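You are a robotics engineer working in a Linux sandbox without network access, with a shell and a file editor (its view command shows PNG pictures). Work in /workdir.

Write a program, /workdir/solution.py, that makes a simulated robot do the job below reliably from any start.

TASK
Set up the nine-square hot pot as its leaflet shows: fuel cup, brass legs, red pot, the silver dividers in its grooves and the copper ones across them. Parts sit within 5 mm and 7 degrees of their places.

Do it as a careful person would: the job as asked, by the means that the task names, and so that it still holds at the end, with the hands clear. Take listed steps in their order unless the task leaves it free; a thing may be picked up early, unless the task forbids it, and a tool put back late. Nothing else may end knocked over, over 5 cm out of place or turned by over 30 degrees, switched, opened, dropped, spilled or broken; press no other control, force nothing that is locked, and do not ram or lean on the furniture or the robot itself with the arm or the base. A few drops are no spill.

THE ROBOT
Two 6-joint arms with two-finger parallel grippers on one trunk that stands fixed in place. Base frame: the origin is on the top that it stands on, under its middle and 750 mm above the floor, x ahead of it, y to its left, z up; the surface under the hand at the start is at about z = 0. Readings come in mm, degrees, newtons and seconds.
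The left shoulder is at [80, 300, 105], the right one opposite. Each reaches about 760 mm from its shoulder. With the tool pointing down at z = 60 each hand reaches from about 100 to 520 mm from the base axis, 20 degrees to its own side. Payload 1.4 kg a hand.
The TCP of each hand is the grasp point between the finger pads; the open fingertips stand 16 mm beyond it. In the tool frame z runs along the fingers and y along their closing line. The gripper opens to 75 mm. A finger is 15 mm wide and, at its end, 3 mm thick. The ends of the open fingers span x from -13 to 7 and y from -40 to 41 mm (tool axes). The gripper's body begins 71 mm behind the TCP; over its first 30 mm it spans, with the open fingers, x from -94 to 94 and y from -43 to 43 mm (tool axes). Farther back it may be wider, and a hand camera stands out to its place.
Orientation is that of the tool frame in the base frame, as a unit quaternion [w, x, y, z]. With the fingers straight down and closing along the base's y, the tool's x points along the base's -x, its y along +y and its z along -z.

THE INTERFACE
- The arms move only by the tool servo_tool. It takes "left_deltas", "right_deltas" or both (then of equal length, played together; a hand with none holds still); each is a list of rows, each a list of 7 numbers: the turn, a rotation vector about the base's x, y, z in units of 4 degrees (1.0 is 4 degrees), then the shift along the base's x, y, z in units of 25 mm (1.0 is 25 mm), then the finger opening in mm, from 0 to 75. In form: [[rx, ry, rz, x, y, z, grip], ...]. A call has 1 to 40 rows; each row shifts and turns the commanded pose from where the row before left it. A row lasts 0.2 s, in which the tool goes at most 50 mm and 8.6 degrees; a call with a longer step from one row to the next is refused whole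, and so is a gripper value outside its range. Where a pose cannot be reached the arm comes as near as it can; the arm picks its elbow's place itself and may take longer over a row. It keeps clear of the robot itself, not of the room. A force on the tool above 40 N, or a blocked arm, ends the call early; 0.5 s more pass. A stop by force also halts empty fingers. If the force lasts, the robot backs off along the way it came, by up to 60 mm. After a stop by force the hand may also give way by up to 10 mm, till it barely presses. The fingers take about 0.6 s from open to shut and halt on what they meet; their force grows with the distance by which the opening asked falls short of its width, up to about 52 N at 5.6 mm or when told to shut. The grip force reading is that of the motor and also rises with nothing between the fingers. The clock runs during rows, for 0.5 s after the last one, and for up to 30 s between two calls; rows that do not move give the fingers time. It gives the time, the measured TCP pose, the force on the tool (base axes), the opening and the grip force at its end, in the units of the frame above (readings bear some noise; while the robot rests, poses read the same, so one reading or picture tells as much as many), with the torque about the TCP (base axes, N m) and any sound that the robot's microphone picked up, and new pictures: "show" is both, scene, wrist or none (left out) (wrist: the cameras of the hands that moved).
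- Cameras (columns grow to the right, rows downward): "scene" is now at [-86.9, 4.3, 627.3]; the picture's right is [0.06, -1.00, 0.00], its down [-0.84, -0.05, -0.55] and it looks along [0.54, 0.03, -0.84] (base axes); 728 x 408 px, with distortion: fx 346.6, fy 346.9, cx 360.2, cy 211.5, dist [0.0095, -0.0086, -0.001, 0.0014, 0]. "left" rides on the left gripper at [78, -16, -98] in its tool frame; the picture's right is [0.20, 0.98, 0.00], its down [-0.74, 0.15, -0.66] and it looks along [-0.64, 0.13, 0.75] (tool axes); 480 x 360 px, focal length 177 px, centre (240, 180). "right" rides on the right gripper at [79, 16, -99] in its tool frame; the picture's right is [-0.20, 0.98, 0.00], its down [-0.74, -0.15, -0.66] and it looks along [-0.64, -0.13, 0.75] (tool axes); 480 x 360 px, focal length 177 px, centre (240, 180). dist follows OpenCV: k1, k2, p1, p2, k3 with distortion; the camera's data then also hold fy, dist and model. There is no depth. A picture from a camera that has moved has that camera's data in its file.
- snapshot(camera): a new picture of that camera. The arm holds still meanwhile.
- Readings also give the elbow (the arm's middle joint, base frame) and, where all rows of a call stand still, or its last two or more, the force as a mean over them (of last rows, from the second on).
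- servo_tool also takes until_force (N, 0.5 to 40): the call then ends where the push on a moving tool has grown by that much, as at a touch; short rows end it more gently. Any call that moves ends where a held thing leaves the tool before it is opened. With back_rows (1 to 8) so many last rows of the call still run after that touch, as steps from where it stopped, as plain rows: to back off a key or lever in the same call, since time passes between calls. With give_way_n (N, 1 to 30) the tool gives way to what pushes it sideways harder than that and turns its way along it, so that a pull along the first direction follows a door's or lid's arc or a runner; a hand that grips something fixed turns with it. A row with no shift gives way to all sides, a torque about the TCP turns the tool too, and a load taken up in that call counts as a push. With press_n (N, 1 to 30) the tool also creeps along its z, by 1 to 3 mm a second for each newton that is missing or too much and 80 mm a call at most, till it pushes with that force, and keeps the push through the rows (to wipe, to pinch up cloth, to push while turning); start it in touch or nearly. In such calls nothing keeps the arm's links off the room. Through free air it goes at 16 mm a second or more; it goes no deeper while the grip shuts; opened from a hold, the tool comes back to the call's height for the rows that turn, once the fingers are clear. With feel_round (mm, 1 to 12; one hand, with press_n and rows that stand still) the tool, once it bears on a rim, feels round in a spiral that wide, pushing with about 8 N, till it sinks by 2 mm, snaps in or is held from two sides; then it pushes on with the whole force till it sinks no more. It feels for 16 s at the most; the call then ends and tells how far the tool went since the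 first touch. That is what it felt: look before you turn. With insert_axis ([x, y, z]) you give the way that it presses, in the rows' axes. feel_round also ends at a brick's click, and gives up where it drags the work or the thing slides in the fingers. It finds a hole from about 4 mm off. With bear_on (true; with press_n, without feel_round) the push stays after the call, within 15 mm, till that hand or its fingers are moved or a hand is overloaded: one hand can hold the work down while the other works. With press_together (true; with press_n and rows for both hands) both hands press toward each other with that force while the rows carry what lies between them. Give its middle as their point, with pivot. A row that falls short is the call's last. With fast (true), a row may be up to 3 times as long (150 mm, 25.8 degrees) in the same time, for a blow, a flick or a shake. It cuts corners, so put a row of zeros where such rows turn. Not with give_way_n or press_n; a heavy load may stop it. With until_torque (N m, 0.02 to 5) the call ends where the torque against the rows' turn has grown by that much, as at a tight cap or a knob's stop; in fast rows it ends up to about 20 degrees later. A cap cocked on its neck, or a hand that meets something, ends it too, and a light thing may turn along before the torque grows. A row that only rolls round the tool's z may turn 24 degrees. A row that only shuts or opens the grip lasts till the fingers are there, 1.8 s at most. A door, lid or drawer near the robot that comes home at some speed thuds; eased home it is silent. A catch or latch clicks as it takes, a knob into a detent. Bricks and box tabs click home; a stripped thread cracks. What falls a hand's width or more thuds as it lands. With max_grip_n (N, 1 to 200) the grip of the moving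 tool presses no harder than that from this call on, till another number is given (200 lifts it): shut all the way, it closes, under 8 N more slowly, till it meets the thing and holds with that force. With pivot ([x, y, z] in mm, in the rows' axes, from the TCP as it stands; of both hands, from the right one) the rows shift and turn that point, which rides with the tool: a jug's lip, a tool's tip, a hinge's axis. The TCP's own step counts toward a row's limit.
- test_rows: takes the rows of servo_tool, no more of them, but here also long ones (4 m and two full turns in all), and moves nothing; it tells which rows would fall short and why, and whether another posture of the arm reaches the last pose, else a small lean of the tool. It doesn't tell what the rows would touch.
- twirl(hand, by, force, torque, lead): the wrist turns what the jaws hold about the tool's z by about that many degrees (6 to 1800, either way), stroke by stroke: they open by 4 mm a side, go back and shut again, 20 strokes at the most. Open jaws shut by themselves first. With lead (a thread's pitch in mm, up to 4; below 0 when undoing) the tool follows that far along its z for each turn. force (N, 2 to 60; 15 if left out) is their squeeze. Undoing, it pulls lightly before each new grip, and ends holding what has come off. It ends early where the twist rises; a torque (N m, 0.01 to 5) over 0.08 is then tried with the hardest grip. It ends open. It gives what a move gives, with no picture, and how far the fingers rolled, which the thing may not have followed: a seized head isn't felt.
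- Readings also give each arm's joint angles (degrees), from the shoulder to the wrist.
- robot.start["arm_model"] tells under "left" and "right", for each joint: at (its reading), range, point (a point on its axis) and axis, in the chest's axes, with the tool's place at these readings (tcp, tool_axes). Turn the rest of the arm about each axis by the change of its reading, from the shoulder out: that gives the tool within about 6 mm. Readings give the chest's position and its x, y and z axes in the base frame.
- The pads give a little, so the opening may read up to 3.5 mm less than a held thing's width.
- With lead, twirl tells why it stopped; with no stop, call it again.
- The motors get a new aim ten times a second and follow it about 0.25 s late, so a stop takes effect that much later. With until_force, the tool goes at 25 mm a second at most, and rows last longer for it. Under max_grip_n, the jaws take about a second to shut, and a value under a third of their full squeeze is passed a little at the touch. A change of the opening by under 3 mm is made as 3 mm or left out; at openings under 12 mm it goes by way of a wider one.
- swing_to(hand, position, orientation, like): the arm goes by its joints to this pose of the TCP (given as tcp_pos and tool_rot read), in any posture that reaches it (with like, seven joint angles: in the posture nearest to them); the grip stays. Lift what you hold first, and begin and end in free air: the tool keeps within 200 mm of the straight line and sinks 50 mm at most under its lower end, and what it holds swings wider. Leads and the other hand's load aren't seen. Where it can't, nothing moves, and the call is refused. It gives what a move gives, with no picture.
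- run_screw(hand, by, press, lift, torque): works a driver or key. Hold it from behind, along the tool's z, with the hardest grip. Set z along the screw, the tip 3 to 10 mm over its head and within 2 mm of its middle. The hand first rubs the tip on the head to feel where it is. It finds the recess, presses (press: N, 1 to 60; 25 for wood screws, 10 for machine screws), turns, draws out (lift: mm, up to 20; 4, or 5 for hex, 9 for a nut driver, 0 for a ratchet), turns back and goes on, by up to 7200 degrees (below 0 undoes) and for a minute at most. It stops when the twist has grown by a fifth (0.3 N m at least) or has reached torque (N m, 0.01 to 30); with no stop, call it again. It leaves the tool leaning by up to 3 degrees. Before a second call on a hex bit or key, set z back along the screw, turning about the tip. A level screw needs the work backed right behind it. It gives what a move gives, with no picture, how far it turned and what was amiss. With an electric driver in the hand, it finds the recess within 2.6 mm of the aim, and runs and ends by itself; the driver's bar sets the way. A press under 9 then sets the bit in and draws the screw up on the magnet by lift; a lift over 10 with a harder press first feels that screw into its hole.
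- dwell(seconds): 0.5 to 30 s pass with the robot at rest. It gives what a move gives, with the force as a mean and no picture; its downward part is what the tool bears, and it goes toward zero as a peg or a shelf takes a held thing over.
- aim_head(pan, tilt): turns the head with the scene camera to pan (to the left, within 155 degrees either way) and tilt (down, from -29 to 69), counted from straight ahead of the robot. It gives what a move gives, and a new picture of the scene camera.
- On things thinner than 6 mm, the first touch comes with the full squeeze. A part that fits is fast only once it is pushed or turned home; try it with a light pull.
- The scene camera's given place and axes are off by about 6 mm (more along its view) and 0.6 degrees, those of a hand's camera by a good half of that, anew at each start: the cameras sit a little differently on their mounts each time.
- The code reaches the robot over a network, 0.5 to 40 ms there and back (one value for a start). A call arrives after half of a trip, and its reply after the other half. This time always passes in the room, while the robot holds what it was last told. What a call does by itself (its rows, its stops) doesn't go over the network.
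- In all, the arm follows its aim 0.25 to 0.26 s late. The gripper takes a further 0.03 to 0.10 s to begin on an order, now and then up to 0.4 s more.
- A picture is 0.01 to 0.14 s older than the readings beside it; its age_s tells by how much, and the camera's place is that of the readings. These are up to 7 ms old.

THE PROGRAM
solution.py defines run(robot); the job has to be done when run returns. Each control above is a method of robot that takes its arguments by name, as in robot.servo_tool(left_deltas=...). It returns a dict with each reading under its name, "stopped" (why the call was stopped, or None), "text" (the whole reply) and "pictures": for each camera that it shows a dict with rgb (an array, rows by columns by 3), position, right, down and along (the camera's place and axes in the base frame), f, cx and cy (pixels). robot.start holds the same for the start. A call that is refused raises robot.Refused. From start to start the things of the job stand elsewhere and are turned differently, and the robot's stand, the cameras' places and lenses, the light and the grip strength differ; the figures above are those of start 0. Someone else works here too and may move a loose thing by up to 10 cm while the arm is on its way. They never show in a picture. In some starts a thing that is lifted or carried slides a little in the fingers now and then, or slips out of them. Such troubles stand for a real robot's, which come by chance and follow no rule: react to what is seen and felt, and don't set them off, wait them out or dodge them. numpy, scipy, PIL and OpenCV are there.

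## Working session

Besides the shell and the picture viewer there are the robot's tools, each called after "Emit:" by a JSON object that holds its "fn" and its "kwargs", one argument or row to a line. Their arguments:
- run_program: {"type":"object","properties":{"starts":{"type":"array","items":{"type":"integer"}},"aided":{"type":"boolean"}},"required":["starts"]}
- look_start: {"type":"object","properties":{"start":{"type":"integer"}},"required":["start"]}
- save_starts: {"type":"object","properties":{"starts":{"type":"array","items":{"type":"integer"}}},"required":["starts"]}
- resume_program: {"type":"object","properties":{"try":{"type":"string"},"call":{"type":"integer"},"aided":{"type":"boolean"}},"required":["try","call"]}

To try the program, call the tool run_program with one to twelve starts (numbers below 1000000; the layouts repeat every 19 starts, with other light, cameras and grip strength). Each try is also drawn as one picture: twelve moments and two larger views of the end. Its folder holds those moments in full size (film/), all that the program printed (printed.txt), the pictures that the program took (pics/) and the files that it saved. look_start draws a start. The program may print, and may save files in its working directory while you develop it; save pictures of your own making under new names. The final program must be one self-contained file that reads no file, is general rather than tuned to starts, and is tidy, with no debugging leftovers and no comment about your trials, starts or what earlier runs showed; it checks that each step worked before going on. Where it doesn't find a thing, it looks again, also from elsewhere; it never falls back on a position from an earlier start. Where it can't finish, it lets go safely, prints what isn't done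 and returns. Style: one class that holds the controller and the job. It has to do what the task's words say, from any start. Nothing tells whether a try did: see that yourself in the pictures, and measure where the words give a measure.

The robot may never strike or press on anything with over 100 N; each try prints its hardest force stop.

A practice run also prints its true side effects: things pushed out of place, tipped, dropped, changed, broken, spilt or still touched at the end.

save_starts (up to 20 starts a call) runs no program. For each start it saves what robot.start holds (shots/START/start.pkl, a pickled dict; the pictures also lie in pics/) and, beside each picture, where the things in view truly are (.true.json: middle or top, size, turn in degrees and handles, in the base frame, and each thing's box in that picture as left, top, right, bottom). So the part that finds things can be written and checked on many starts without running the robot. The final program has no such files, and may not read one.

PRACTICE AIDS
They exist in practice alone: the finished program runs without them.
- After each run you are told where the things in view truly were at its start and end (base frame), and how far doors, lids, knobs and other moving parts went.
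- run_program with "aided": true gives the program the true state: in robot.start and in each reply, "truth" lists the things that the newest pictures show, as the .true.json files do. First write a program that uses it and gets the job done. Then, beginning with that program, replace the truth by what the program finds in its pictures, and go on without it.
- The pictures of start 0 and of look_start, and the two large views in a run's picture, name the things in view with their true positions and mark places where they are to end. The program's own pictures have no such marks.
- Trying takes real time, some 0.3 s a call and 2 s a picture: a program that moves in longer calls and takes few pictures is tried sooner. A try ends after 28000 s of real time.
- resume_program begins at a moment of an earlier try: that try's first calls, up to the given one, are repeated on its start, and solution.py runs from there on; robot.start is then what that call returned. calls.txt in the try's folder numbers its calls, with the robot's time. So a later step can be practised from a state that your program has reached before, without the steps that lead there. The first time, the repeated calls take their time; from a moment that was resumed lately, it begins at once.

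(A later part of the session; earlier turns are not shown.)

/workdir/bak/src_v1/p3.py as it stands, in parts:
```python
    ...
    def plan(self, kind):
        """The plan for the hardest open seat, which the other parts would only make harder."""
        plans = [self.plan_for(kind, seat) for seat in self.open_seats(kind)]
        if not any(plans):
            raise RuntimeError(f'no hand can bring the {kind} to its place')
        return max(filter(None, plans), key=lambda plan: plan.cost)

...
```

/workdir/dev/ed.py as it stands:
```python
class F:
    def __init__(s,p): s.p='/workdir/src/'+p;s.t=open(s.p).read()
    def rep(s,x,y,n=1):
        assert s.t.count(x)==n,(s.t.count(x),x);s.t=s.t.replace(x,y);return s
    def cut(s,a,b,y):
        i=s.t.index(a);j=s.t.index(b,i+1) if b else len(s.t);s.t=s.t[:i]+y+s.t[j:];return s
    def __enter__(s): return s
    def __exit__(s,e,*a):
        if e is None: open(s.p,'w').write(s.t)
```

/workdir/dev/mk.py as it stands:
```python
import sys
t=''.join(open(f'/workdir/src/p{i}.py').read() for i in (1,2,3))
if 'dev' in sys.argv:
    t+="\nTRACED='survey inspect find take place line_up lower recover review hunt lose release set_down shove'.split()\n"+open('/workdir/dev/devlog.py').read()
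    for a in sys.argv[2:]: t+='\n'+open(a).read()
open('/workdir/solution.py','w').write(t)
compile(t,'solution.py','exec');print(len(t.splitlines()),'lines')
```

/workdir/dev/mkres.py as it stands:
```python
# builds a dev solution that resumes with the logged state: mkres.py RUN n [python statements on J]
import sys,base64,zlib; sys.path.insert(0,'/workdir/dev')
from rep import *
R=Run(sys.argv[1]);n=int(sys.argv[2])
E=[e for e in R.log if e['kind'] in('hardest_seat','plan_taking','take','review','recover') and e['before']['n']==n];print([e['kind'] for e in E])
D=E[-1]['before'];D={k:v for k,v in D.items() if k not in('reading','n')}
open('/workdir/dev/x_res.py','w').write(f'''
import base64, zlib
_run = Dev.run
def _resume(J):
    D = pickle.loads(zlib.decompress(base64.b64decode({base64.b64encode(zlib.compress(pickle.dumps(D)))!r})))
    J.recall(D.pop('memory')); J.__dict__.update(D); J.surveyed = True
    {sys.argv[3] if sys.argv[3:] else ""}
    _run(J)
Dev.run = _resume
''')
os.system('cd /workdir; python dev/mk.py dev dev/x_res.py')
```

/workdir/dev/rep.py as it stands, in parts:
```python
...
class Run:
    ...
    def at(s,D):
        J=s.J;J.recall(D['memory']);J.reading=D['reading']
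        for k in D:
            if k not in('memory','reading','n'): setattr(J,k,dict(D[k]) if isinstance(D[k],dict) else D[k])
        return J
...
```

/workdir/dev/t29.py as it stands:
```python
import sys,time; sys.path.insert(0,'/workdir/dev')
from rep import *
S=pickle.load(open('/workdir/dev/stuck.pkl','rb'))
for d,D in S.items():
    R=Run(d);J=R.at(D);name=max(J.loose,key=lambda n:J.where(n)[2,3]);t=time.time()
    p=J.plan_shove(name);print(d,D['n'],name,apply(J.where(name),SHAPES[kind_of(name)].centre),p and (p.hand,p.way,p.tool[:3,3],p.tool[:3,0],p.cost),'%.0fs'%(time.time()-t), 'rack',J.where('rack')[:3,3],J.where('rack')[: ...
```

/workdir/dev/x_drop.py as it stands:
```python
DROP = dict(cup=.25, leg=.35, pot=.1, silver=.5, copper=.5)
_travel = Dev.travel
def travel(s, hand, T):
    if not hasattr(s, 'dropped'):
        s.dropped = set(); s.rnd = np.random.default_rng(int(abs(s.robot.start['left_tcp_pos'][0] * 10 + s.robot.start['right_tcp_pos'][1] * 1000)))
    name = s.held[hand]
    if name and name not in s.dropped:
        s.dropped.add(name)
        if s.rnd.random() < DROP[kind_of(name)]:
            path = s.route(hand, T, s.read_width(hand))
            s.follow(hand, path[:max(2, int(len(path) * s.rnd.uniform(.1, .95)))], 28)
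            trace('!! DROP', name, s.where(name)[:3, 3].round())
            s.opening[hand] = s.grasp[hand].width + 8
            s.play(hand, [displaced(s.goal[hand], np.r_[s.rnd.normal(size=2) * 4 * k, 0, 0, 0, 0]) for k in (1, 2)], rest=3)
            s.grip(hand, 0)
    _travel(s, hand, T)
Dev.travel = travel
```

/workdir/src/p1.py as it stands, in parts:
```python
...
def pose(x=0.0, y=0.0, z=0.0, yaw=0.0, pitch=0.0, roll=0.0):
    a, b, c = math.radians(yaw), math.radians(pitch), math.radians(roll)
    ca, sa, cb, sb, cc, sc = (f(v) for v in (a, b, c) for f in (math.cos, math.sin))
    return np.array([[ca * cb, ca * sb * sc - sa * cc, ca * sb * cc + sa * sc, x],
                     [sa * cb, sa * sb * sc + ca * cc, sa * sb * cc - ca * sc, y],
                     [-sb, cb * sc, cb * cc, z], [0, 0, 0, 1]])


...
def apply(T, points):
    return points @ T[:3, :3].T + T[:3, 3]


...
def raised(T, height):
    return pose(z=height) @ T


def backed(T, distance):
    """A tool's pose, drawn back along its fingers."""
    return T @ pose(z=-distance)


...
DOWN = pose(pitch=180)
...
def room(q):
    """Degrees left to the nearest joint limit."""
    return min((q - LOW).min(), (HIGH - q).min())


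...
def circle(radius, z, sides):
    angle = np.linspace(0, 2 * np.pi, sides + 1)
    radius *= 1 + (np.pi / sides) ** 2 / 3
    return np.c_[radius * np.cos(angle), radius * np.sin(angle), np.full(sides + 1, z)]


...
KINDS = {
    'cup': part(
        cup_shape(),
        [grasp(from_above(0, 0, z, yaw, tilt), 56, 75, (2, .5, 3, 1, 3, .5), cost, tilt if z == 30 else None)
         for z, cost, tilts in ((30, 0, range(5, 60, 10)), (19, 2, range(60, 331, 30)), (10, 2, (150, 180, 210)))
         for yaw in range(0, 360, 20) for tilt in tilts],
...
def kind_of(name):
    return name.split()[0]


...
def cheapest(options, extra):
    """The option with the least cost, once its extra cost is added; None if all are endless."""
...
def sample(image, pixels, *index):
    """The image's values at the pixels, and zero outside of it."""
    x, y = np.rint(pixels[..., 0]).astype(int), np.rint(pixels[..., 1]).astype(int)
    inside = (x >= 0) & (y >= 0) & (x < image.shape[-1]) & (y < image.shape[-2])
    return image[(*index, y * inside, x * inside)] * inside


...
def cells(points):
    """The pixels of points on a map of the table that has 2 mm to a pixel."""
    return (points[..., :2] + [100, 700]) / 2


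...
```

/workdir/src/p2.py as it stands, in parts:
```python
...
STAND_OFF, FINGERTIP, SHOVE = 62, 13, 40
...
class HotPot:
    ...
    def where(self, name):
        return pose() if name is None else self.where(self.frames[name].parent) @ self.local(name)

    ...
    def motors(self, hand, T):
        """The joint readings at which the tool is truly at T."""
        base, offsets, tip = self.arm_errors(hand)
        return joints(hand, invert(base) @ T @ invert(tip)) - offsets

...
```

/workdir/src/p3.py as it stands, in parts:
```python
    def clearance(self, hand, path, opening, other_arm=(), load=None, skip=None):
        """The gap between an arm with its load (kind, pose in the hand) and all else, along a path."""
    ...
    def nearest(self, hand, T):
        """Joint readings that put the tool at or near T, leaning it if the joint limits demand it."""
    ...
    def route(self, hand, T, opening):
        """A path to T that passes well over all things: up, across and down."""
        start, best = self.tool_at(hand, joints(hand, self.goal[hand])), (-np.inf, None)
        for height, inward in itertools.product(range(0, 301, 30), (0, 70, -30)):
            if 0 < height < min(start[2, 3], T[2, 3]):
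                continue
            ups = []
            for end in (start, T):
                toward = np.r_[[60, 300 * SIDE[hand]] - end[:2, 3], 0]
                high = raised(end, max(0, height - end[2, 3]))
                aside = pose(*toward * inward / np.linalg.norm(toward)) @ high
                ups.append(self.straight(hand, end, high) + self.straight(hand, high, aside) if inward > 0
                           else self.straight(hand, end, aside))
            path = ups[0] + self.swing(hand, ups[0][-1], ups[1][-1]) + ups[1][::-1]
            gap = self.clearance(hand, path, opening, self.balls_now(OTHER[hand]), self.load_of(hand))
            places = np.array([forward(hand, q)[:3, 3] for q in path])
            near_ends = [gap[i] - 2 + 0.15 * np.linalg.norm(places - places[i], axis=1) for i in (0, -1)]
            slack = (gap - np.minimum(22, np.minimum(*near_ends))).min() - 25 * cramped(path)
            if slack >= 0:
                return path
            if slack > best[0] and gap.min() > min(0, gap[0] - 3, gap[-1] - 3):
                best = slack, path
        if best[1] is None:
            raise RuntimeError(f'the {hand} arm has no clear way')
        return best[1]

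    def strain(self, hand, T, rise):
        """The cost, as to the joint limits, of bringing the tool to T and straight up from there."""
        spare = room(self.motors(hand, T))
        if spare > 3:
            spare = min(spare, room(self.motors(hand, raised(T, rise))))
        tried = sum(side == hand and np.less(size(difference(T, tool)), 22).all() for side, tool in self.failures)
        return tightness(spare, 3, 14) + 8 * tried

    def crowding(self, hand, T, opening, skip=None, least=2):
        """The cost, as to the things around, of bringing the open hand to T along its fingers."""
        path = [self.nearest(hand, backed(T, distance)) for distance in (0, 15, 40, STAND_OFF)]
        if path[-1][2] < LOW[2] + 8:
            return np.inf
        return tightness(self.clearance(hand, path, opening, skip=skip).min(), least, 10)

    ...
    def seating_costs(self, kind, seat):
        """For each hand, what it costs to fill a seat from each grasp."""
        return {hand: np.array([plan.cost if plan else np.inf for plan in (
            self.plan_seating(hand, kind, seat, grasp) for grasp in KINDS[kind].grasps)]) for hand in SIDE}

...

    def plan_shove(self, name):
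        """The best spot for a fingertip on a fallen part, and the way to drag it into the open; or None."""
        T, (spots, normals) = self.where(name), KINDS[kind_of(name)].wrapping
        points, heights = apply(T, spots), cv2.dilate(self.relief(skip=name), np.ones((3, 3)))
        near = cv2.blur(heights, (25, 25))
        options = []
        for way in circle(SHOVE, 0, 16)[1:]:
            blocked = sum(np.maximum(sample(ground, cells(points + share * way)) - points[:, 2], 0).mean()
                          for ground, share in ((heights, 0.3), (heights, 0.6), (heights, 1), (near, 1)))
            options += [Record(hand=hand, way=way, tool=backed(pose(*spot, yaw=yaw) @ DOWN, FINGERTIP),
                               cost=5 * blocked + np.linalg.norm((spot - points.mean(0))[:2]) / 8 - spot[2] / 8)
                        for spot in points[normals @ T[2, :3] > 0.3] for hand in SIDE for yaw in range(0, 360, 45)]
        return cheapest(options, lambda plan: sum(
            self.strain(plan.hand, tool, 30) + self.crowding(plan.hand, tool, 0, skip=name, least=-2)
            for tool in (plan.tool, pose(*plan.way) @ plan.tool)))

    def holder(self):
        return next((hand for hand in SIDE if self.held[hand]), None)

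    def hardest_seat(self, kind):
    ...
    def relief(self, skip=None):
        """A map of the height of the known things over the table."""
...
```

```bash
cd /workdir && cat > /tmp/e.py <<'E'
import sys; sys.path.insert(0,'/workdir/dev')
from ed import F
with F('p3.py') as f:
    f.rep('''gap.min() > min(0, gap[0] - 3, gap[-1] - 3):''','''gap.min() > min(-2 * min(self.fumbles, 3), gap[0] - 3, gap[-1] - 3):''')
E
python /tmp/e.py; python dev/mkres.py 015_start1005 218 "J.fumbles = 2"
```

```text
2048 lines
['recover']
```

Emit:
{"fn": "resume_program", "kwargs": {
  "try": "015_start1005",
  "call": 218,
  "aided": true
}}

```text
start 1005: the program ran to its end; ended at 3882 s after 723 calls; force stops 0; side effects: tp side0 tipped; tp side0 was pushed out of place; picture: runs/020_start1005/film.png
truly, at the start (base frame, mm): cast iron stove plate middle [239.0, 41.0, 14.0], turned 73.0 degrees; fuel cup middle [439.0, 116.0, 19.0], turned -77.0 degrees; brass stove leg middle [346.0, -284.0, 54.0], turned -91.0 degrees; brass stove leg middle [349.0, -192.0, 54.0], turned -91.0 degrees; brass stove leg middle [389.0, -285.0, 54.0], turned -91.0 degrees; brass stove leg middle [392.0, -193.0, 54.0], turned -91.0 degrees; red hot pot middle [320.0, 291.0, 32.0], turned -2.0 degrees; silver divider middle [203.0, -234.0, 34.0], turned -91.0 degrees; silver divider middle [238.0, -235.0, 34.0], turned -91.0 degrees; copper divider middle [273.0, -236.0, 34.0], turned -91.0 degrees; copper divider middle [308.0, -236.0, 34.0], turned -91.0 degrees; blue drying rack middle [297.0, -236.0, 11.0], turned -91.0 degrees; end board middle [294.0, -445.0, 24.0], turned -90.0 degrees; square dish middle [387.0, 478.0, 14.0], turned -84.0 degrees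; grooved side board middle [390.0, -495.0, 29.0], turned -90.0 degrees; grooved side board middle [342.0, -495.0, 29.0], turned -90.0 degrees
truly, at the end (base frame, mm): cast iron stove plate middle [239.0, 41.0, 14.0], turned 73.0 degrees; brass stove leg middle [171.0, 4.0, 58.0], turned -152.0 degrees; brass stove leg middle [202.0, 110.0, 58.0], turned 118.0 degrees; red hot pot middle [237.0, 41.0, 120.0], turned -17.0 degrees; silver divider middle [246.0, 72.0, 118.0], turned -17.0 degrees; silver divider middle [227.0, 10.0, 118.0], turned -17.0 degrees; copper divider middle [268.0, 32.0, 118.0], turned -107.0 degrees; copper divider middle [205.0, 51.0, 118.0], turned -107.0 degrees; end board middle [304.0, -479.0, 24.0], turned -90.0 degrees; small triangular dish middle [257.0, 492.0, 14.0], turned -170.0 degrees; grooved side board middle [335.0, -535.0, 27.0], turned -90.0 degrees; end board middle [303.0, -579.0, 24.0], turned -90.0 degrees; ribbed drain board middle [177.0, -500.0, -1.0], turned -86.0 degrees; square dish middle [387.0, 478.0, 14.0], turned -84.0 degrees; green drying rack middle [354.0, -530.0, 1.0], turned -90.0 degrees; grooved side board middle [403.0, -536.0, 29.0], turned -90.0 degrees
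rue [367.0, -177.0, 60.0] tilt 31  cpu 55
!! found leg 1 at [ 404. -202.   55.] tilt 14 true [394.0, -205.0, 55.0] tilt 14  cpu 48
Trouble: no hand can bring the leg to its place.
!! found leg 2 at [ 369. -174.   59.] tilt 31 true [367.0, -177.0, 60.0] tilt 31  cpu 48
!! found leg 1 at [ 405. -203.   54.] tilt 13 true [394.0, -205.0, 55.0] tilt 14  cpu 47
Trouble: no hand can bring the leg to its place.
!! found leg 2 at [ 369. -174.   59.] tilt 31 true [367.0, -177.0, 60.0] tilt 31  cpu 48
!! found leg 1 at [ 405. -203.   54.] tilt 13 true [394.0, -205.0, 55.0] tilt 14  cpu 50
!! found leg 2 at [ 370. -172.   59.] tilt 30 true [367.0, -175.0, 60.0] tilt 31  cpu 53
Trouble: no hand can bring the leg to its place.
!! found leg 2 at [ 370. -172.   59.] tilt 29 true [367.0, -175.0, 60.0] tilt 31  cpu 51
!! found leg 1 at [ 406. -202.   56.] tilt 13 true [394.0, -205.0, 55.0] tilt 14  cpu 50
Trouble: no hand can bring the leg to its place.
!! found leg 2 at [ 370. -172.   60.] tilt 30 true [367.0, -175.0, 60.0] tilt 31  cpu 51
!! found leg 1 at [ 405. -202.   54.] tilt 14 true [394.0, -205.0, 55.0] tilt 14  cpu 54
Trouble: no hand can bring the leg to its place.
!! found leg 2 at [ 369. -172.   60.] tilt 29 true [367.0, -175.0, 60.0] tilt 31  cpu 54
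!! found leg 1 at [ 404. -202.   56.] tilt 14 true [394.0, -205.0, 55.0] tilt 14  cpu 50
!! found leg 2 at [ 370. -171.   59.] tilt 30 true [367.0, -173.0, 60.0] tilt 30  cpu 49
Trouble: no hand can bring the leg to its place.
!! found leg 1 at [ 378. -199.   63.] tilt 33 true [375.0, -202.0, 63.0] tilt 33  cpu 55
Trouble: the leg 1 is not between the fingers.
   #372 STOPPED stopped in row 27 (right hand): the held thing left the tool; the commanded pose is now the measured one
Trouble: the right arm stopped short: stopped in row 27 (right hand): the held thing left the tool; the commanded pose is now the measured one.
!! found leg 1 at [ 375. -400.   22.] tilt 105 true [369.0, -403.0, 22.0] tilt 107  cpu 51
Trouble: the leg 1 is not between the fingers.
!! found leg 1 at [ 391. -391.    8.] tilt 109 true [385.0, -395.0, 6.0] tilt 111  cpu 51
Trouble: the right arm stopped short: held back.
Trouble: the right arm stopped short: held back.
!! found leg 1 at [ 370. -405.    7.] tilt 108 true [364.0, -408.0, 6.0] tilt 109  cpu 52
Trouble: the leg 3 is not where it was.
!! found leg 3 at [ 397. -202.   55.] tilt 13 true [394.0, -205.0, 55.0] tilt 13  cpu 56
The hot pot is set up.
cpu 1643.675116709 calls 723 t 3881.8
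```

```bash
cd /workdir && cat > /tmp/e.py <<'E'
import sys; sys.path.insert(0,'/workdir/dev')
from ed import F
with F('p3.py') as f:
    f.cut('''    def plan_shove(self, name):''','''    def holder(self):''','''    def plan_shove(self, name):
        """The best way for a fingertip to drag or push a fallen part into the open, or None."""
        T, (spots, normals) = self.where(name), KINDS[kind_of(name)].wrapping
        points, normals = apply(T, spots), normals @ T[:3, :3].T
        heights = cv2.dilate(self.relief(skip=name), np.ones((3, 3)))
        nearby, options = cv2.blur(heights, (25, 25)), []
        for way in circle(SHOVE, 0, 16)[1:]:
            blocked = sum(np.maximum(sample(ground, cells(points + share * way)) - points[:, 2], 0).mean()
                          for ground, share in ((heights, 0.3), (heights, 0.6), (heights, 1), (nearby, 1)))
            for spot in points[(normals[:, 2] > 0.8) | (normals @ way < -0.7 * SHOVE)]:
                cost = 5 * blocked + (np.linalg.norm((spot - points.mean(0))[:2]) - spot[2]) / 8
                options += [Record(hand=hand, way=way, cost=cost,
                                   tool=backed(pose(*spot - way / 4, yaw=yaw) @ DOWN, FINGERTIP))
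                            for hand in SIDE for yaw in range(0, 360, 45)]
        return cheapest(options, lambda plan: sum(
            self.strain(plan.hand, tool, 30) + self.crowding(plan.hand, tool, 0, skip=name, least=-2)
            for tool in (plan.tool, pose(*plan.way) @ plan.tool)))

''')
E
python /tmp/e.py; python dev/t29.py; sed -i 's/^DROP = .*/DROP = dict(cup=.15, leg=.2, pot=.12, silver=.3, copper=.35)/' dev/x_drop.py; python dev/mk.py dev dev/x_drop.py
```

```text
015_start1002 477 silver 2 [ 248.  -179.4   23.4] ('right', array([-37.4, -15.5,   0. ]), array([ 259.5, -186.5,   37.9]), array([ 0.7, -0.7, -0. ]), np.float64(4.088214853105657)) 6s rack [ 302.5 -231.8   -0.2] [ 1.  -0.2  0. ] plate [223.7  34.1   0.1]
015_start1003 429 leg 1 [261.6 -28.7  45.2] ('right', array([-15.5,  37.4,   0. ]), array([295.5, -58. ,  91.1]), array([-0.7,  0.7, -0. ]), np.float64(14.870816316540562)) 0s rack [ 374.7 -295.7    0. ] [ 1. -0.  0.] plate [297.9 -28.6  -0.1]
015_start1005 465 leg 2 [ 369.1 -177.7   59.5] ('right', array([ 0. , 40.5,  0. ]), array([ 356.7, -209.9,   57.1]), array([-0., -1., -0.]), np.float64(-1.2545107608007422)) 2s rack [ 296.4 -233.1   -0.1] [ 1. -0. -0.] plate [240.4  44.2   0.1]
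015_start1006 496 silver 2 [ 306.7 -234.9   23.5] ('right', array([-40.5,   0. ,   0. ]), array([ 321.8, -234.3,   38.2]), array([-0., -1., -0.]), np.float64(3.0909326384543077)) 9s rack [ 373.8 -239.4   -0.2] [1.  0.1 0. ] plate [282.8  27.1   0.2]
2058 lines
```

Emit:
{"fn": "run_program", "kwargs": {
  "starts": [1007,1008,1009,1010,1011,1012],
  "aided": true
}}

```text
start 1007: the program ran to its end; ended at 1165 s after 501 calls; force stops 0; side effects: none; picture: runs/021_start1007/film.png
truly, at the start (base frame, mm): cast iron stove plate middle [300.0, 35.0, 14.0], turned -116.0 degrees; fuel cup middle [482.0, 125.0, 19.0], turned 88.0 degrees; brass stove leg middle [445.0, -276.0, 54.0], turned -89.0 degrees; brass stove leg middle [443.0, -184.0, 54.0], turned -89.0 degrees; brass stove leg middle [488.0, -275.0, 54.0], turned -89.0 degrees; brass stove leg middle [486.0, -183.0, 54.0], turned -89.0 degrees; red hot pot middle [338.0, 314.0, 32.0], turned -3.0 degrees; silver divider middle [299.0, -233.0, 34.0], turned -89.0 degrees; silver divider middle [334.0, -232.0, 34.0], turned -89.0 degrees; copper divider middle [369.0, -231.0, 34.0], turned -89.0 degrees; copper divider middle [404.0, -231.0, 34.0], turned -89.0 degrees; blue drying rack middle [393.0, -231.0, 11.0], turned -89.0 degrees; end board middle [294.0, -445.0, 24.0], turned -90.0 degrees; square dish middle [387.0, 478.0, 14.0], turned -84.0 degrees; grooved side board middle [390.0, -495.0, 29.0], turned -90.0 degrees; grooved side board middle [342.0, -495.0, 29.0], turned -90.0 degrees
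truly, at the end (base frame, mm): cast iron stove plate middle [300.0, 35.0, 14.0], turned -116.0 degrees; brass stove leg middle [227.0, 9.0, 58.0], turned -161.0 degrees; brass stove leg middle [274.0, 107.0, 58.0], turned 109.0 degrees; red hot pot middle [300.0, 36.0, 120.0], turned -25.0 degrees; silver divider middle [313.0, 66.0, 118.0], turned -25.0 degrees; silver divider middle [285.0, 6.0, 118.0], turned -25.0 degrees; copper divider middle [330.0, 22.0, 118.0], turned -115.0 degrees; copper divider middle [269.0, 49.0, 118.0], turned -115.0 degrees; end board middle [294.0, -445.0, 24.0], turned -90.0 degrees; small triangular dish middle [257.0, 492.0, 14.0], turned -170.0 degrees; grooved side board middle [342.0, -495.0, 29.0], turned -90.0 degrees; end board middle [294.0, -545.0, 24.0], turned -90.0 degrees; green drying rack middle [342.0, -495.0, 1.0], turned -90.0 degrees; grooved side board middle [390.0, -495.0, 29.0], turned -90.0 degrees; ribbed drain board middle [177.0, -500.0, -1.0], turned -86.0 degrees; square dish middle [387.0, 478.0, 14.0], turned -84.0 degrees
!! DROP cup [364.  47.  59.]
Trouble: a part has slipped out.
!! found cup at [362.  47.  46.] tilt 0 true [361.0, 49.0, 46.0] tilt 0  cpu 73
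!! DROP leg 3 [ 468. -155.   61.]
Trouble: a part has slipped out.
!! found leg 3 at [ 468. -216.   50.] tilt 69 true [468.0, -213.0, 49.0] tilt 70  cpu 68
!! DROP copper 1 [ 368. -234.  145.]
Trouble: a part has slipped out.
!! found copper 1 at [ 370. -237.   34.] tilt 5 true [371.0, -234.0, 34.0] tilt 6  cpu 75
The hot pot is set up.
cpu 313.892920252 calls 501 t 1164.7

start 1008: the program ran to its end; ended at 933 s after 435 calls; force stops 0; side effects: none; picture: runs/021_start1008/film.png
truly, at the start (base frame, mm): cast iron stove plate middle [413.0, 10.0, 14.0], turned -7.0 degrees; fuel cup middle [497.0, 165.0, 19.0], turned 90.0 degrees; brass stove leg middle [361.0, -272.0, 54.0], turned -90.0 degrees; brass stove leg middle [362.0, -180.0, 54.0], turned -90.0 degrees; brass stove leg middle [404.0, -272.0, 54.0], turned -90.0 degrees; brass stove leg middle [405.0, -180.0, 54.0], turned -90.0 degrees; red hot pot middle [308.0, 268.0, 32.0], turned 1.0 degrees; silver divider middle [216.0, -225.0, 34.0], turned -90.0 degrees; silver divider middle [251.0, -225.0, 34.0], turned -90.0 degrees; copper divider middle [286.0, -225.0, 34.0], turned -90.0 degrees; copper divider middle [321.0, -225.0, 34.0], turned -90.0 degrees; blue drying rack middle [310.0, -225.0, 11.0], turned -90.0 degrees; end board middle [294.0, -445.0, 24.0], turned -90.0 degrees; square dish middle [387.0, 478.0, 14.0], turned -84.0 degrees; grooved side board middle [390.0, -495.0, 29.0], turned -90.0 degrees; grooved side board middle [342.0, -495.0, 29.0], turned -90.0 degrees
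truly, at the end (base frame, mm): cast iron stove plate middle [413.0, 10.0, 14.0], turned -7.0 degrees; brass stove leg middle [366.0, 71.0, 58.0], turned 128.0 degrees; brass stove leg middle [352.0, -38.0, 58.0], turned -142.0 degrees; red hot pot middle [414.0, 10.0, 120.0], turned -4.0 degrees; silver divider middle [412.0, -23.0, 118.0], turned -4.0 degrees; silver divider middle [417.0, 43.0, 118.0], turned -4.0 degrees; copper divider middle [286.0, -225.0, 34.0], turned -90.0 degrees; copper divider middle [321.0, -225.0, 34.0], turned -90.0 degrees; end board middle [294.0, -445.0, 24.0], turned -90.0 degrees; grooved side board middle [342.0, -495.0, 29.0], turned -90.0 degrees; small triangular dish middle [257.0, 492.0, 14.0], turned -170.0 degrees; end board middle [294.0, -545.0, 24.0], turned -90.0 degrees; green drying rack middle [342.0, -495.0, 1.0], turned -90.0 degrees; grooved side board middle [390.0, -495.0, 29.0], turned -90.0 degrees; ribbed drain board middle [177.0, -500.0, -1.0], turned -86.0 degrees; square dish middle [387.0, 478.0, 14.0], turned -84.0 degrees
   #247 STOPPED stopped in row 5 (left hand): the held thing left the tool; the commanded pose is now the measured one
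Trouble: the left arm stopped short: stopped in row 5 (left hand): the held thing left the tool; the commanded pose is now the measured one.
!! DROP silver 2 [ 224. -175.  161.]
Trouble: a part has slipped out.
!! found silver 2 at [ 222. -173.   48.] tilt 0 true [229.0, -170.0, 48.0] tilt 0  cpu 93
Trouble: no hand can bring the copper to its place.
Trouble: no hand can bring the copper to its place.
Trouble: no hand can bring the copper to its place.
Trouble: no hand can bring the copper to its place.
Trouble: no hand can bring the copper to its place.
Trouble: no hand can bring the copper to its place.
Trouble: no hand can bring the copper to its place.
Trouble: no hand can bring the copper to its place.
Trouble: no hand can bring the copper to its place.
Trouble: no hand can bring the copper to its place.
Trouble: no hand can bring the copper to its place.
Trouble: no hand can bring the copper to its place.
Trouble: no hand can bring the copper to its place.
Trouble: no hand can bring the copper to its place.
Trouble: no hand can bring the copper to its place.
Trouble: no hand can bring the copper to its place.
Trouble: no hand can bring the copper to its place.
Trouble: no hand can bring the copper to its place.
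Not in place: copper 1, copper 2
cpu 208.848528702 calls 435 t 932.5

start 1009: the program ran to its end; ended at 1275 s after 493 calls; force stops 0; side effects: none; picture: runs/021_start1009/film.png
truly, at the start (base frame, mm): cast iron stove plate middle [236.0, 2.0, 14.0], turned -179.0 degrees; fuel cup middle [464.0, 25.0, 19.0], turned -43.0 degrees; brass stove leg middle [462.0, -273.0, 54.0], turned -86.0 degrees; brass stove leg middle [455.0, -181.0, 54.0], turned -86.0 degrees; brass stove leg middle [505.0, -269.0, 54.0], turned -86.0 degrees; brass stove leg middle [498.0, -178.0, 54.0], turned -86.0 degrees; red hot pot middle [265.0, 236.0, 32.0], turned 1.0 degrees; silver divider middle [314.0, -238.0, 34.0], turned -86.0 degrees; silver divider middle [349.0, -235.0, 34.0], turned -86.0 degrees; copper divider middle [384.0, -232.0, 34.0], turned -86.0 degrees; copper divider middle [418.0, -230.0, 34.0], turned -86.0 degrees; blue drying rack middle [407.0, -230.0, 11.0], turned -86.0 degrees; end board middle [294.0, -445.0, 24.0], turned -90.0 degrees; square dish middle [387.0, 478.0, 14.0], turned -84.0 degrees; grooved side board middle [390.0, -495.0, 29.0], turned -90.0 degrees; grooved side board middle [342.0, -495.0, 29.0], turned -90.0 degrees
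truly, at the end (base frame, mm): cast iron stove plate middle [236.0, 2.0, 14.0], turned -179.0 degrees; brass stove leg middle [290.0, 58.0, 58.0], turned 46.0 degrees; brass stove leg middle [180.0, 56.0, 58.0], turned 136.0 degrees; brass stove leg middle [182.0, -54.0, 58.0], turned -134.0 degrees; red hot pot middle [234.0, 2.0, 120.0], turned 2.0 degrees; silver divider middle [232.0, 34.0, 118.0], turned -178.0 degrees; silver divider middle [235.0, -32.0, 118.0], turned -178.0 degrees; copper divider middle [201.0, -1.0, 118.0], turned 92.0 degrees; copper divider middle [267.0, 3.0, 118.0], turned -88.0 degrees; end board middle [294.0, -445.0, 24.0], turned -90.0 degrees; grooved side board middle [342.0, -495.0, 29.0], turned -90.0 degrees; small triangular dish middle [257.0, 492.0, 14.0], turned -170.0 degrees; end board middle [294.0, -545.0, 24.0], turned -90.0 degrees; green drying rack middle [342.0, -495.0, 1.0], turned -90.0 degrees; grooved side board middle [390.0, -495.0, 29.0], turned -90.0 degrees; ribbed drain board middle [177.0, -500.0, -1.0], turned -86.0 degrees
!! DROP silver 1 [ 315. -241.  156.]
Trouble: a part has slipped out.
!! found silver 1 at [ 341. -244.   47.] tilt 91 true [350.0, -235.0, 34.0] tilt 0  cpu 93
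Trouble: the silver 1 is not between the fingers.
!! found silver 1 at [ 315. -242.   35.] tilt 10 true [320.0, -238.0, 34.0] tilt 6  cpu 86
   #325 STOPPED stopped in row 7 (right hand): the held thing left the tool; the commanded pose is now the measured one
Trouble: the right arm stopped short: stopped in row 7 (right hand): the held thing left the tool; the commanded pose is now the measured one.
!! found silver 2 at [ 351. -241.   33.] tilt 1 true [353.0, -235.0, 34.0] tilt 0  cpu 76
!! DROP copper 1 [ 391. -239.  154.]
Trouble: a part has slipped out.
!! found copper 1 at [ 361. -234.   23.] tilt 89 true [362.0, -227.0, 24.0] tilt 90  cpu 76
The hot pot is set up.
cpu 437.926250341 calls 493 t 1274.8

start 1010: the program ran to its end; ended at 1155 s after 502 calls; force stops 0; side effects: none; picture: runs/021_start1010/film.png
truly, at the start (base frame, mm): cast iron stove plate middle [213.0, -10.0, 14.0], turned -32.0 degrees; fuel cup middle [432.0, 23.0, 19.0], turned 83.0 degrees; brass stove leg middle [377.0, -314.0, 54.0], turned -88.0 degrees; brass stove leg middle [374.0, -222.0, 54.0], turned -88.0 degrees; brass stove leg middle [420.0, -313.0, 54.0], turned -88.0 degrees; brass stove leg middle [417.0, -221.0, 54.0], turned -88.0 degrees; red hot pot middle [331.0, 266.0, 32.0], turned 2.0 degrees; silver divider middle [231.0, -272.0, 34.0], turned -88.0 degrees; silver divider middle [266.0, -271.0, 34.0], turned -88.0 degrees; copper divider middle [301.0, -270.0, 34.0], turned -88.0 degrees; copper divider middle [336.0, -269.0, 34.0], turned -88.0 degrees; blue drying rack middle [325.0, -269.0, 11.0], turned -88.0 degrees; square dish middle [337.0, 428.0, 14.0], turned -84.0 degrees; small triangular dish middle [447.0,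 480.0, 14.0], turned -82.0 degrees; end board middle [244.0, -495.0, 24.0], turned -90.0 degrees; grooved side board middle [340.0, -545.0, 29.0], turned -90.0 degrees
truly, at the end (base frame, mm): cast iron stove plate middle [213.0, -10.0, 14.0], turned -32.0 degrees; brass stove leg middle [138.0, -27.0, 58.0], turned -167.0 degrees; brass stove leg middle [196.0, 65.0, 58.0], turned 102.0 degrees; red hot pot middle [212.0, -9.0, 120.0], turned -32.0 degrees; silver divider middle [230.0, 19.0, 118.0], turned -32.0 degrees; silver divider middle [195.0, -36.0, 118.0], turned -32.0 degrees; copper divider middle [240.0, -26.0, 118.0], turned -123.0 degrees; copper divider middle [185.0, 9.0, 118.0], turned 57.0 degrees; end board middle [244.0, -495.0, 24.0], turned -90.0 degrees; grooved side board middle [292.0, -545.0, 29.0], turned -90.0 degrees; small triangular dish middle [207.0, 442.0, 14.0], turned -170.0 degrees; grooved side board middle [340.0, -545.0, 29.0], turned -90.0 degrees; square dish middle [337.0, 428.0, 14.0], turned -84.0 degrees; green drying rack middle [292.0, -545.0, 1.0], turned -90.0 degrees; end board middle [244.0, -595.0, 24.0], turned -90.0 degrees; lacquer tray middle [267.0, 615.0, 9.0], turned -90.0 degrees
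!! DROP leg 1 [178. -41.  89.]
Trouble: a part has slipped out.
!! found leg 1 at [120. -70.  31.] tilt 81 true [114.0, -70.0, 32.0] tilt 82  cpu 68
!! DROP leg 3 [ 375. -156.   62.]
Trouble: a part has slipped out.
!! found leg 3 at [370. -75.  29.] tilt 77 true [363.0, -75.0, 30.0] tilt 78  cpu 68
!! DROP copper 2 [ 343. -269.  108.]
Trouble: a part has slipped out.
!! found copper 2 at [ 340. -269.   33.] tilt 3 true [334.0, -268.0, 34.0] tilt 4  cpu 76
The hot pot is set up.
cpu 298.710501245 calls 502 t 1154.8

start 1011: the program ran to its end; ended at 4316 s after 729 calls; force stops 2, the hardest at 43 N; side effects: none; picture: runs/021_start1011/film.png
truly, at the start (base frame, mm): cast iron stove plate middle [261.0, 30.0, 14.0], turned 173.0 degrees; fuel cup middle [448.0, 83.0, 19.0], turned 91.0 degrees; brass stove leg middle [395.0, -257.0, 54.0], turned -93.0 degrees; brass stove leg middle [400.0, -165.0, 54.0], turned -93.0 degrees; brass stove leg middle [438.0, -259.0, 54.0], turned -93.0 degrees; brass stove leg middle [443.0, -167.0, 54.0], turned -93.0 degrees; red hot pot middle [258.0, 268.0, 32.0], turned -180.0 degrees; silver divider middle [252.0, -203.0, 34.0], turned -93.0 degrees; silver divider middle [287.0, -205.0, 34.0], turned -93.0 degrees; copper divider middle [322.0, -207.0, 34.0], turned -93.0 degrees; copper divider middle [357.0, -209.0, 34.0], turned -93.0 degrees; blue drying rack middle [346.0, -208.0, 11.0], turned -93.0 degrees; end board middle [294.0, -445.0, 24.0], turned -90.0 degrees; square dish middle [387.0, 478.0, 14.0], turned -84.0 degrees; grooved side board middle [390.0, -495.0, 29.0], turned -90.0 degrees; grooved side board middle [342.0, -495.0, 29.0], turned -90.0 degrees
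truly, at the end (base frame, mm): cast iron stove plate middle [261.0, 30.0, 14.0], turned 173.0 degrees; brass stove leg middle [321.0, 78.0, 58.0], turned 38.0 degrees; brass stove leg middle [200.0, -18.0, 58.0], turned -142.0 degrees; brass stove leg middle [214.0, 91.0, 58.0], turned 128.0 degrees; red hot pot middle [259.0, 30.0, 120.0], turned 173.0 degrees; silver divider middle [261.0, 63.0, 118.0], turned -7.0 degrees; silver divider middle [253.0, -3.0, 118.0], turned -7.0 degrees; copper divider middle [305.0, 28.0, 154.0], turned 79.0 degrees; copper divider middle [360.0, -206.0, 40.0], turned -89.0 degrees; end board middle [294.0, -445.0, 24.0], turned -90.0 degrees; small triangular dish middle [257.0, 492.0, 14.0], turned -170.0 degrees; end board middle [294.0, -545.0, 24.0], turned -90.0 degrees; grooved side board middle [342.0, -495.0, 29.0], turned -90.0 degrees; ribbed drain board middle [177.0, -500.0, -1.0], turned -86.0 degrees; green drying rack middle [342.0, -495.0, 1.0], turned -90.0 degrees; grooved side board middle [390.0, -495.0, 29.0], turned -90.0 degrees
t 24  cpu 74
!! found copper 1 at [304.  33. 153.] tilt 90 true [305.0, 28.0, 154.0] tilt 90  cpu 71
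Trouble: no hand can bring the copper to its place.
!! found copper 2 at [ 364. -202.   37.] tilt 24 true [360.0, -206.0, 40.0] tilt 24  cpu 73
!! found copper 1 at [304.  33. 153.] tilt 90 true [305.0, 28.0, 154.0] tilt 90  cpu 76
Trouble: no hand can reach the copper 1.
!! found copper 2 at [ 364. -199.   36.] tilt 23 true [360.0, -206.0, 40.0] tilt 24  cpu 78
!! found copper 1 at [304.  33. 153.] tilt 90 true [305.0, 28.0, 154.0] tilt 90  cpu 80
Trouble: no hand can bring the copper to its place.
!! found copper 2 at [ 365. -202.   38.] tilt 26 true [360.0, -206.0, 40.0] tilt 24  cpu 77
!! found copper 1 at [304.  33. 153.] tilt 90 true [305.0, 28.0, 154.0] tilt 90  cpu 75
Trouble: no hand can bring the copper to its place.
!! found copper 2 at [ 365. -199.   36.] tilt 23 true [360.0, -206.0, 40.0] tilt 24  cpu 78
!! found copper 1 at [304.  33. 153.] tilt 90 true [305.0, 28.0, 154.0] tilt 90  cpu 82
Trouble: no hand can reach the copper 1.
!! found copper 2 at [ 365. -200.   36.] tilt 23 true [360.0, -206.0, 40.0] tilt 24  cpu 81
!! found copper 1 at [304.  33. 153.] tilt 90 true [305.0, 28.0, 154.0] tilt 90  cpu 81
Trouble: no hand can bring the copper to its place.
!! found copper 2 at [ 364. -199.   37.] tilt 23 true [360.0, -206.0, 40.0] tilt 24  cpu 75
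!! found copper 1 at [304.  33. 153.] tilt 90 true [305.0, 28.0, 154.0] tilt 90  cpu 70
Trouble: no hand can bring the copper to its place.
!! found copper 2 at [ 365. -198.   35.] tilt 22 true [360.0, -206.0, 40.0] tilt 24  cpu 72
!! found copper 1 at [304.  33. 153.] tilt 90 true [305.0, 28.0, 154.0] tilt 90  cpu 76
Trouble: no hand can reach the copper 1.
!! found copper 2 at [ 365. -201.   37.] tilt 26 true [360.0, -206.0, 40.0] tilt 24  cpu 63
!! found copper 1 at [304.  33. 153.] tilt 90 true [305.0, 28.0, 154.0] tilt 90  cpu 70
Trouble: no hand can bring the copper to its place.
!! found copper 2 at [ 366. -199.   36.] tilt 25 true [360.0, -206.0, 40.0] tilt 24  cpu 74
!! found copper 1 at [304.  33. 153.] tilt 90 true [305.0, 28.0, 154.0] tilt 90  cpu 73
Trouble: no hand can bring the copper to its place.
!! found copper 2 at [ 364. -199.   37.] tilt 23 true [360.0, -206.0, 40.0] tilt 24  cpu 73
!! found copper 1 at [303.  33. 153.] tilt 90 true [305.0, 28.0, 154.0] tilt 90  cpu 70
Trouble: no hand can reach the copper 1.
Not in place: copper 1, copper 2
cpu 3142.596450839 calls 729 t 4316.3

start 1012: the program ran to its end; ended at 1224 s after 531 calls; force stops 0; side effects: none; picture: runs/021_start1012/film.png
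truly, at the start (base frame, mm): cast iron stove plate middle [329.0, 70.0, 14.0], turned -88.0 degrees; fuel cup middle [484.0, 108.0, 19.0], turned 103.0 degrees; brass stove leg middle [407.0, -214.0, 54.0], turned -74.0 degrees; brass stove leg middle [382.0, -126.0, 54.0], turned -74.0 degrees; brass stove leg middle [448.0, -202.0, 54.0], turned -74.0 degrees; brass stove leg middle [423.0, -114.0, 54.0], turned -74.0 degrees; red hot pot middle [323.0, 310.0, 32.0], turned 5.0 degrees; silver divider middle [255.0, -210.0, 34.0], turned -74.0 degrees; silver divider middle [289.0, -200.0, 34.0], turned -74.0 degrees; copper divider middle [322.0, -190.0, 34.0], turned -74.0 degrees; copper divider middle [356.0, -181.0, 34.0], turned -74.0 degrees; blue drying rack middle [345.0, -184.0, 11.0], turned -74.0 degrees; end board middle [294.0, -445.0, 24.0], turned -90.0 degrees; square dish middle [387.0, 478.0, 14.0], turned -84.0 degrees; grooved side board middle [390.0, -495.0, 29.0], turned -90.0 degrees; grooved side board middle [342.0, -495.0, 29.0], turned -90.0 degrees
truly, at the end (base frame, mm): cast iron stove plate middle [329.0, 70.0, 14.0], turned -88.0 degrees; brass stove leg middle [276.0, 14.0, 58.0], turned -134.0 degrees; brass stove leg middle [273.0, 123.0, 58.0], turned 136.0 degrees; red hot pot middle [329.0, 69.0, 120.0], turned 2.0 degrees; silver divider middle [328.0, 36.0, 118.0], turned 2.0 degrees; silver divider middle [326.0, 102.0, 118.0], turned 2.0 degrees; copper divider middle [294.0, 68.0, 118.0], turned -88.0 degrees; copper divider middle [361.0, 71.0, 118.0], turned -88.0 degrees; end board middle [294.0, -445.0, 24.0], turned -90.0 degrees; small triangular dish middle [257.0, 492.0, 14.0], turned -170.0 degrees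; grooved side board middle [342.0, -495.0, 29.0], turned -90.0 degrees; end board middle [294.0, -545.0, 24.0], turned -90.0 degrees; green drying rack middle [342.0, -495.0, 1.0], turned -90.0 degrees; grooved side board middle [390.0, -495.0, 29.0], turned -90.0 degrees; ribbed drain board middle [177.0, -500.0, -1.0], turned -86.0 degrees; square dish middle [387.0, 478.0, 14.0], turned -84.0 degrees
!! DROP leg 1 [317.  92.  93.]
Trouble: a part has slipped out.
!! found leg 1 at [323. 158.  17.] tilt 88 true [331.0, 157.0, 16.0] tilt 90  cpu 68
!! DROP leg 3 [396. -30.  85.]
Trouble: a part has slipped out.
!! found leg 3 at [370.  -7.  27.] tilt 84 true [376.0, -9.0, 25.0] tilt 84  cpu 68
!! DROP silver 2 [285. -79. 216.]
Trouble: a part has slipped out.
!! found silver 2 at [290. -72.  40.] tilt 35 true [294.0, -73.0, 39.0] tilt 35  cpu 76
The hot pot is set up.
cpu 348.419714565 calls 531 t 1224.4
```

```bash
cd /workdir && grep -v "^     " runs/021_start1008/trace.txt | grep -B6 -A26 -m1 "STOPPED" | cut -c1-130; echo; grep -v "^     " runs/021_start1011/trace.txt | grep -A48 -m1 "take <copper" | cut -c1-150
```

```text
#219 t=406 line_up <leg 3 right>
#224 t=411 lower <leg 3 right>
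#230 t=421 release right
#233 t=425 review
#235 t=430 take <pot left>
#246 t=446 place <pot left>
   #247 STOPPED stopped in row 5 (left hand): the held thing left the tool; the commanded pose is now the measured one
#247 ! place: the left arm stopped short: stopped in row 5 (left hand): the held thing left the tool; the commanded pose is now th
#247 t=449 recover
#248 t=452 lose pot
#248 t=452 review
#250 t=456 find []
#251 t=456 take <pot left>
#261 t=472 place <pot left>
#262 t=480 line_up <pot left>
#267 t=484 lower <pot left>
#272 t=494 release left
#275 t=498 review
#277 t=502 take <silver 1 left>
#287 t=524 take <silver 1 right>
#295 t=545 release left
#299 t=555 take <silver 1 left>
#311 t=577 release right
#315 t=588 place <silver 1 left>
#316 t=595 line_up <silver 1 left>
#320 t=598 lower <silver 1 left>
#329 t=614 release left
#332 t=618 review
#334 t=624 take <silver 2 left>
#348 t=649 place <silver 2 left>
!! DROP silver 2 [ 224. -175.  161.]
#351 ! place: a part has slipped out
#351 t=656 recover

#318 t=581 take <copper 2 right>
#329 t=602 place <copper 2 right>
!! DROP copper 2 [ 364. -204.  173.]
#332 ! place: a part has slipped out
#332 t=608 recover
#333 t=612 lose copper 2
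#333 t=612 review
#335 t=618 hunt copper 2
!! found copper 2 at [ 306. -188.   36.] tilt 38 true [320.0, -207.0, 34.0] tilt 6  cpu 93
#342 t=692 find []
#344 t=725 take <copper 1 right>
   #350 STOPPED stopped in row 6 (right hand): the force on the tool passed its limit at 43 N (the readings are from after the stop); the commanded po
#350 ! take: the right arm stopped short: stopped in row 6 (right hand): the force on the tool passed its limit at 43 N (the readings are from after t
#350 t=751 recover
#351 t=754 lose copper 2
#352 t=757 review
#354 t=763 hunt copper 2
!! found copper 2 at [ 342. -201.   38.] tilt 51 true [339.0, -205.0, 36.0] tilt 48  cpu 109
#363 t=857 find []
#365 t=890 take <copper 1 right>
   #373 STOPPED stopped in row 6 (right hand): the force on the tool passed its limit at 43 N (the readings are from after the stop); the commanded po
#373 ! take: the right arm stopped short: stopped in row 6 (right hand): the force on the tool passed its limit at 43 N (the readings are from after t
#373 t=921 recover
#374 t=925 lose copper 2
#375 t=927 review
#377 t=933 hunt copper 2
!! found copper 2 at [ 343. -200.   35.] tilt 48 true [339.0, -206.0, 36.0] tilt 48  cpu 77
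#384 t=995 find []
#386 t=1028 shove copper 2
#391 t=1039 lose copper 2
#394 t=1049 review
#396 t=1055 hunt copper 2
!! found copper 2 at [ 356. -203.   27.] tilt 86 true [360.0, -207.0, 39.0] tilt 34  cpu 111
#405 t=1150 find []
#407 t=1183 take <copper 2 right>
#418 t=1207 lose copper 2
#418 ! take: the copper 2 is not between the fingers
#418 t=1207 recover
#419 t=1210 review
#421 t=1214 hunt copper 2
!! found copper 2 at [ 363. -201.   38.] tilt 33 true [358.0, -207.0, 39.0] tilt 33  cpu 164
#432 t=1347 find []
#434 t=1381 take <copper 1 right>
#446 t=1414 place <copper 1 right>
!! DROP copper 1 [298.  37. 238.]
#450 ! place: a part has slipped out
#450 t=1429 recover
#451 t=1433 lose copper 1
#451 t=1433 review
```

```bash
cd /workdir && cat > dev/t31.py <<'E'
import sys,time; sys.path.insert(0,'/workdir/dev')
from rep import *
R=Run('021_start1008')
for e in R.log:
    if e['kind'] in('take','place') and e['a'][0]['name']=='pot':
        J=R.at(e['before']);print(e['kind'],e['before']['n'],{k:round(float(v),1) for k,v in J.turn_costs.items()},'cost',e['a'][0]['cost'],e['a'][0].get('place',np.eye(4))[:2,0],J.where('pot')[:3,3],J.where('pot')[:2,0])
E=[e for e in R.log if e['kind']=='recover'];J=R.at(E[-1]['before']);print(J.where('pot')[:3,3],J.bounds)
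spec=KINDS['copper']
for seat in (0,1):
    C=J.seating_costs('copper',seat);print(seat,{h:(int((c<99).sum()),c.min()) for h,c in C.items()})
    out=[]
    for h in SIDE:
      for g in spec.grasps:
        if g.seating<np.inf:
          for turn in spec.turns:
            T=J.where('pot')@spec.seats[seat]@pose(yaw=turn)@g.pose
            r=min(room(J.motors(h,T)),room(J.motors(h,raised(T,65))))
            path=[J.nearest(h,backed(T,x)) for x in (0,15,40,STAND_OFF)]
            out.append((r,h,g.pose[:3,3].round(),g.seating,J.motors(h,raised(T,65)),J.clearance(h,path,g.opening).min() if r>-3 else 0))
    out.sort(key=lambda o:-o[0])
    for o in out[:6]: print('   ',*o)
E
python dev/t31.py
```

```text
take 235 {('pot', 0): 21.0, ('pot', 90): 21.6, ('pot', 180): 21.0, ('pot', 270): 21.6} cost 21.061836532572826 [1. 0.] [301. 266.   0.] [1. 0.]
place 246 {('pot', 0): 21.0, ('pot', 90): 21.6, ('pot', 180): 21.0, ('pot', 270): 21.6} cost 21.040684242290414 [1. 0.] [302.9 266.6  19.6] [1. 0.]
take 251 {('pot', 0): 21.0, ('pot', 90): 21.7, ('pot', 180): 21.0, ('pot', 270): 21.7} cost 21.077940932322285 [1. 0.] [301.1 269.7   0. ] [1. 0.]
place 261 {('pot', 0): 21.0, ('pot', 90): 21.7, ('pot', 180): 21.0, ('pot', 270): 21.7} cost 21.060937553616057 [1. 0.] [301.4 273.9  15.4] [1. 0.]
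[407.1   8.5  87.7] (np.float64(551.3315170372157), np.float64(415.3767894313708), np.float64(-377.9304815418134))
0 {'left': (0, np.float64(inf)), 'right': (0, np.float64(inf))}
    39.95616834823465 right [ 8.  0. 33.] 9.506944444444445 [ 27.9  26.4  68.3  48.   45.1 -38.7] -3.9885432286298794
    39.95616834823465 right [-8. -0. 33.] 9.506944444444445 [ 27.9  26.4  68.3  48.   45.1 -38.7] -3.9885432286298794
    39.38207526780986 right [ 2. -0. 33.] 9.506944444444445 [ 26.8  25.3  69.7  48.6  44.4 -40. ] -6.002265319605357
    39.38207526780983 right [-2.  0. 33.] 9.506944444444445 [ 26.8  25.3  69.7  48.6  44.4 -40. ] -6.002265319605357
    38.69176367289014 right [12. -0. 33.] 9.506944444444445 [ 25.6  24.3  71.   49.3  43.7 -41.4] -5.7529360054855205
    38.69176367289011 right [-12.   0.  33.] 9.506944444444445 [ 25.6  24.3  71.   49.3  43.7 -41.4] -5.752936005485517
1 {'left': (12, np.float64(2.746516524551502)), 'right': (10, np.float64(2.8819138632269046))}
    46.370885349563586 right [-8. -0. 33.] 9.506944444444445 [ 33.2  12.4  87.8  38.8  48.4 -33.1] -0.2946785423225009
    46.37088534956357 right [ 8.  0. 33.] 9.506944444444445 [ 33.2  12.4  87.8  38.8  48.4 -33.1] -0.29467854232248314
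    45.57342188595051 right [ 2. -0. 33.] 9.506944444444445 [ 31.9  11.2  89.   39.5  47.6 -34.4] -6.00361795988087
    45.5734218859505 right [-2.  0. 33.] 9.506944444444445 [ 31.9  11.2  89.   39.5  47.6 -34.4] -6.00361795988087
    44.76539361878317 right [12. -0. 33.] 9.506944444444445 [ 30.7  10.2  90.2  40.4  46.8 -35.7] -5.782709993210742
    44.76539361878316 right [-12.   0.  33.] 9.506944444444445 [ 30.7  10.2  90.2  40.4  46.8 -35.7] -5.782709993210757
```

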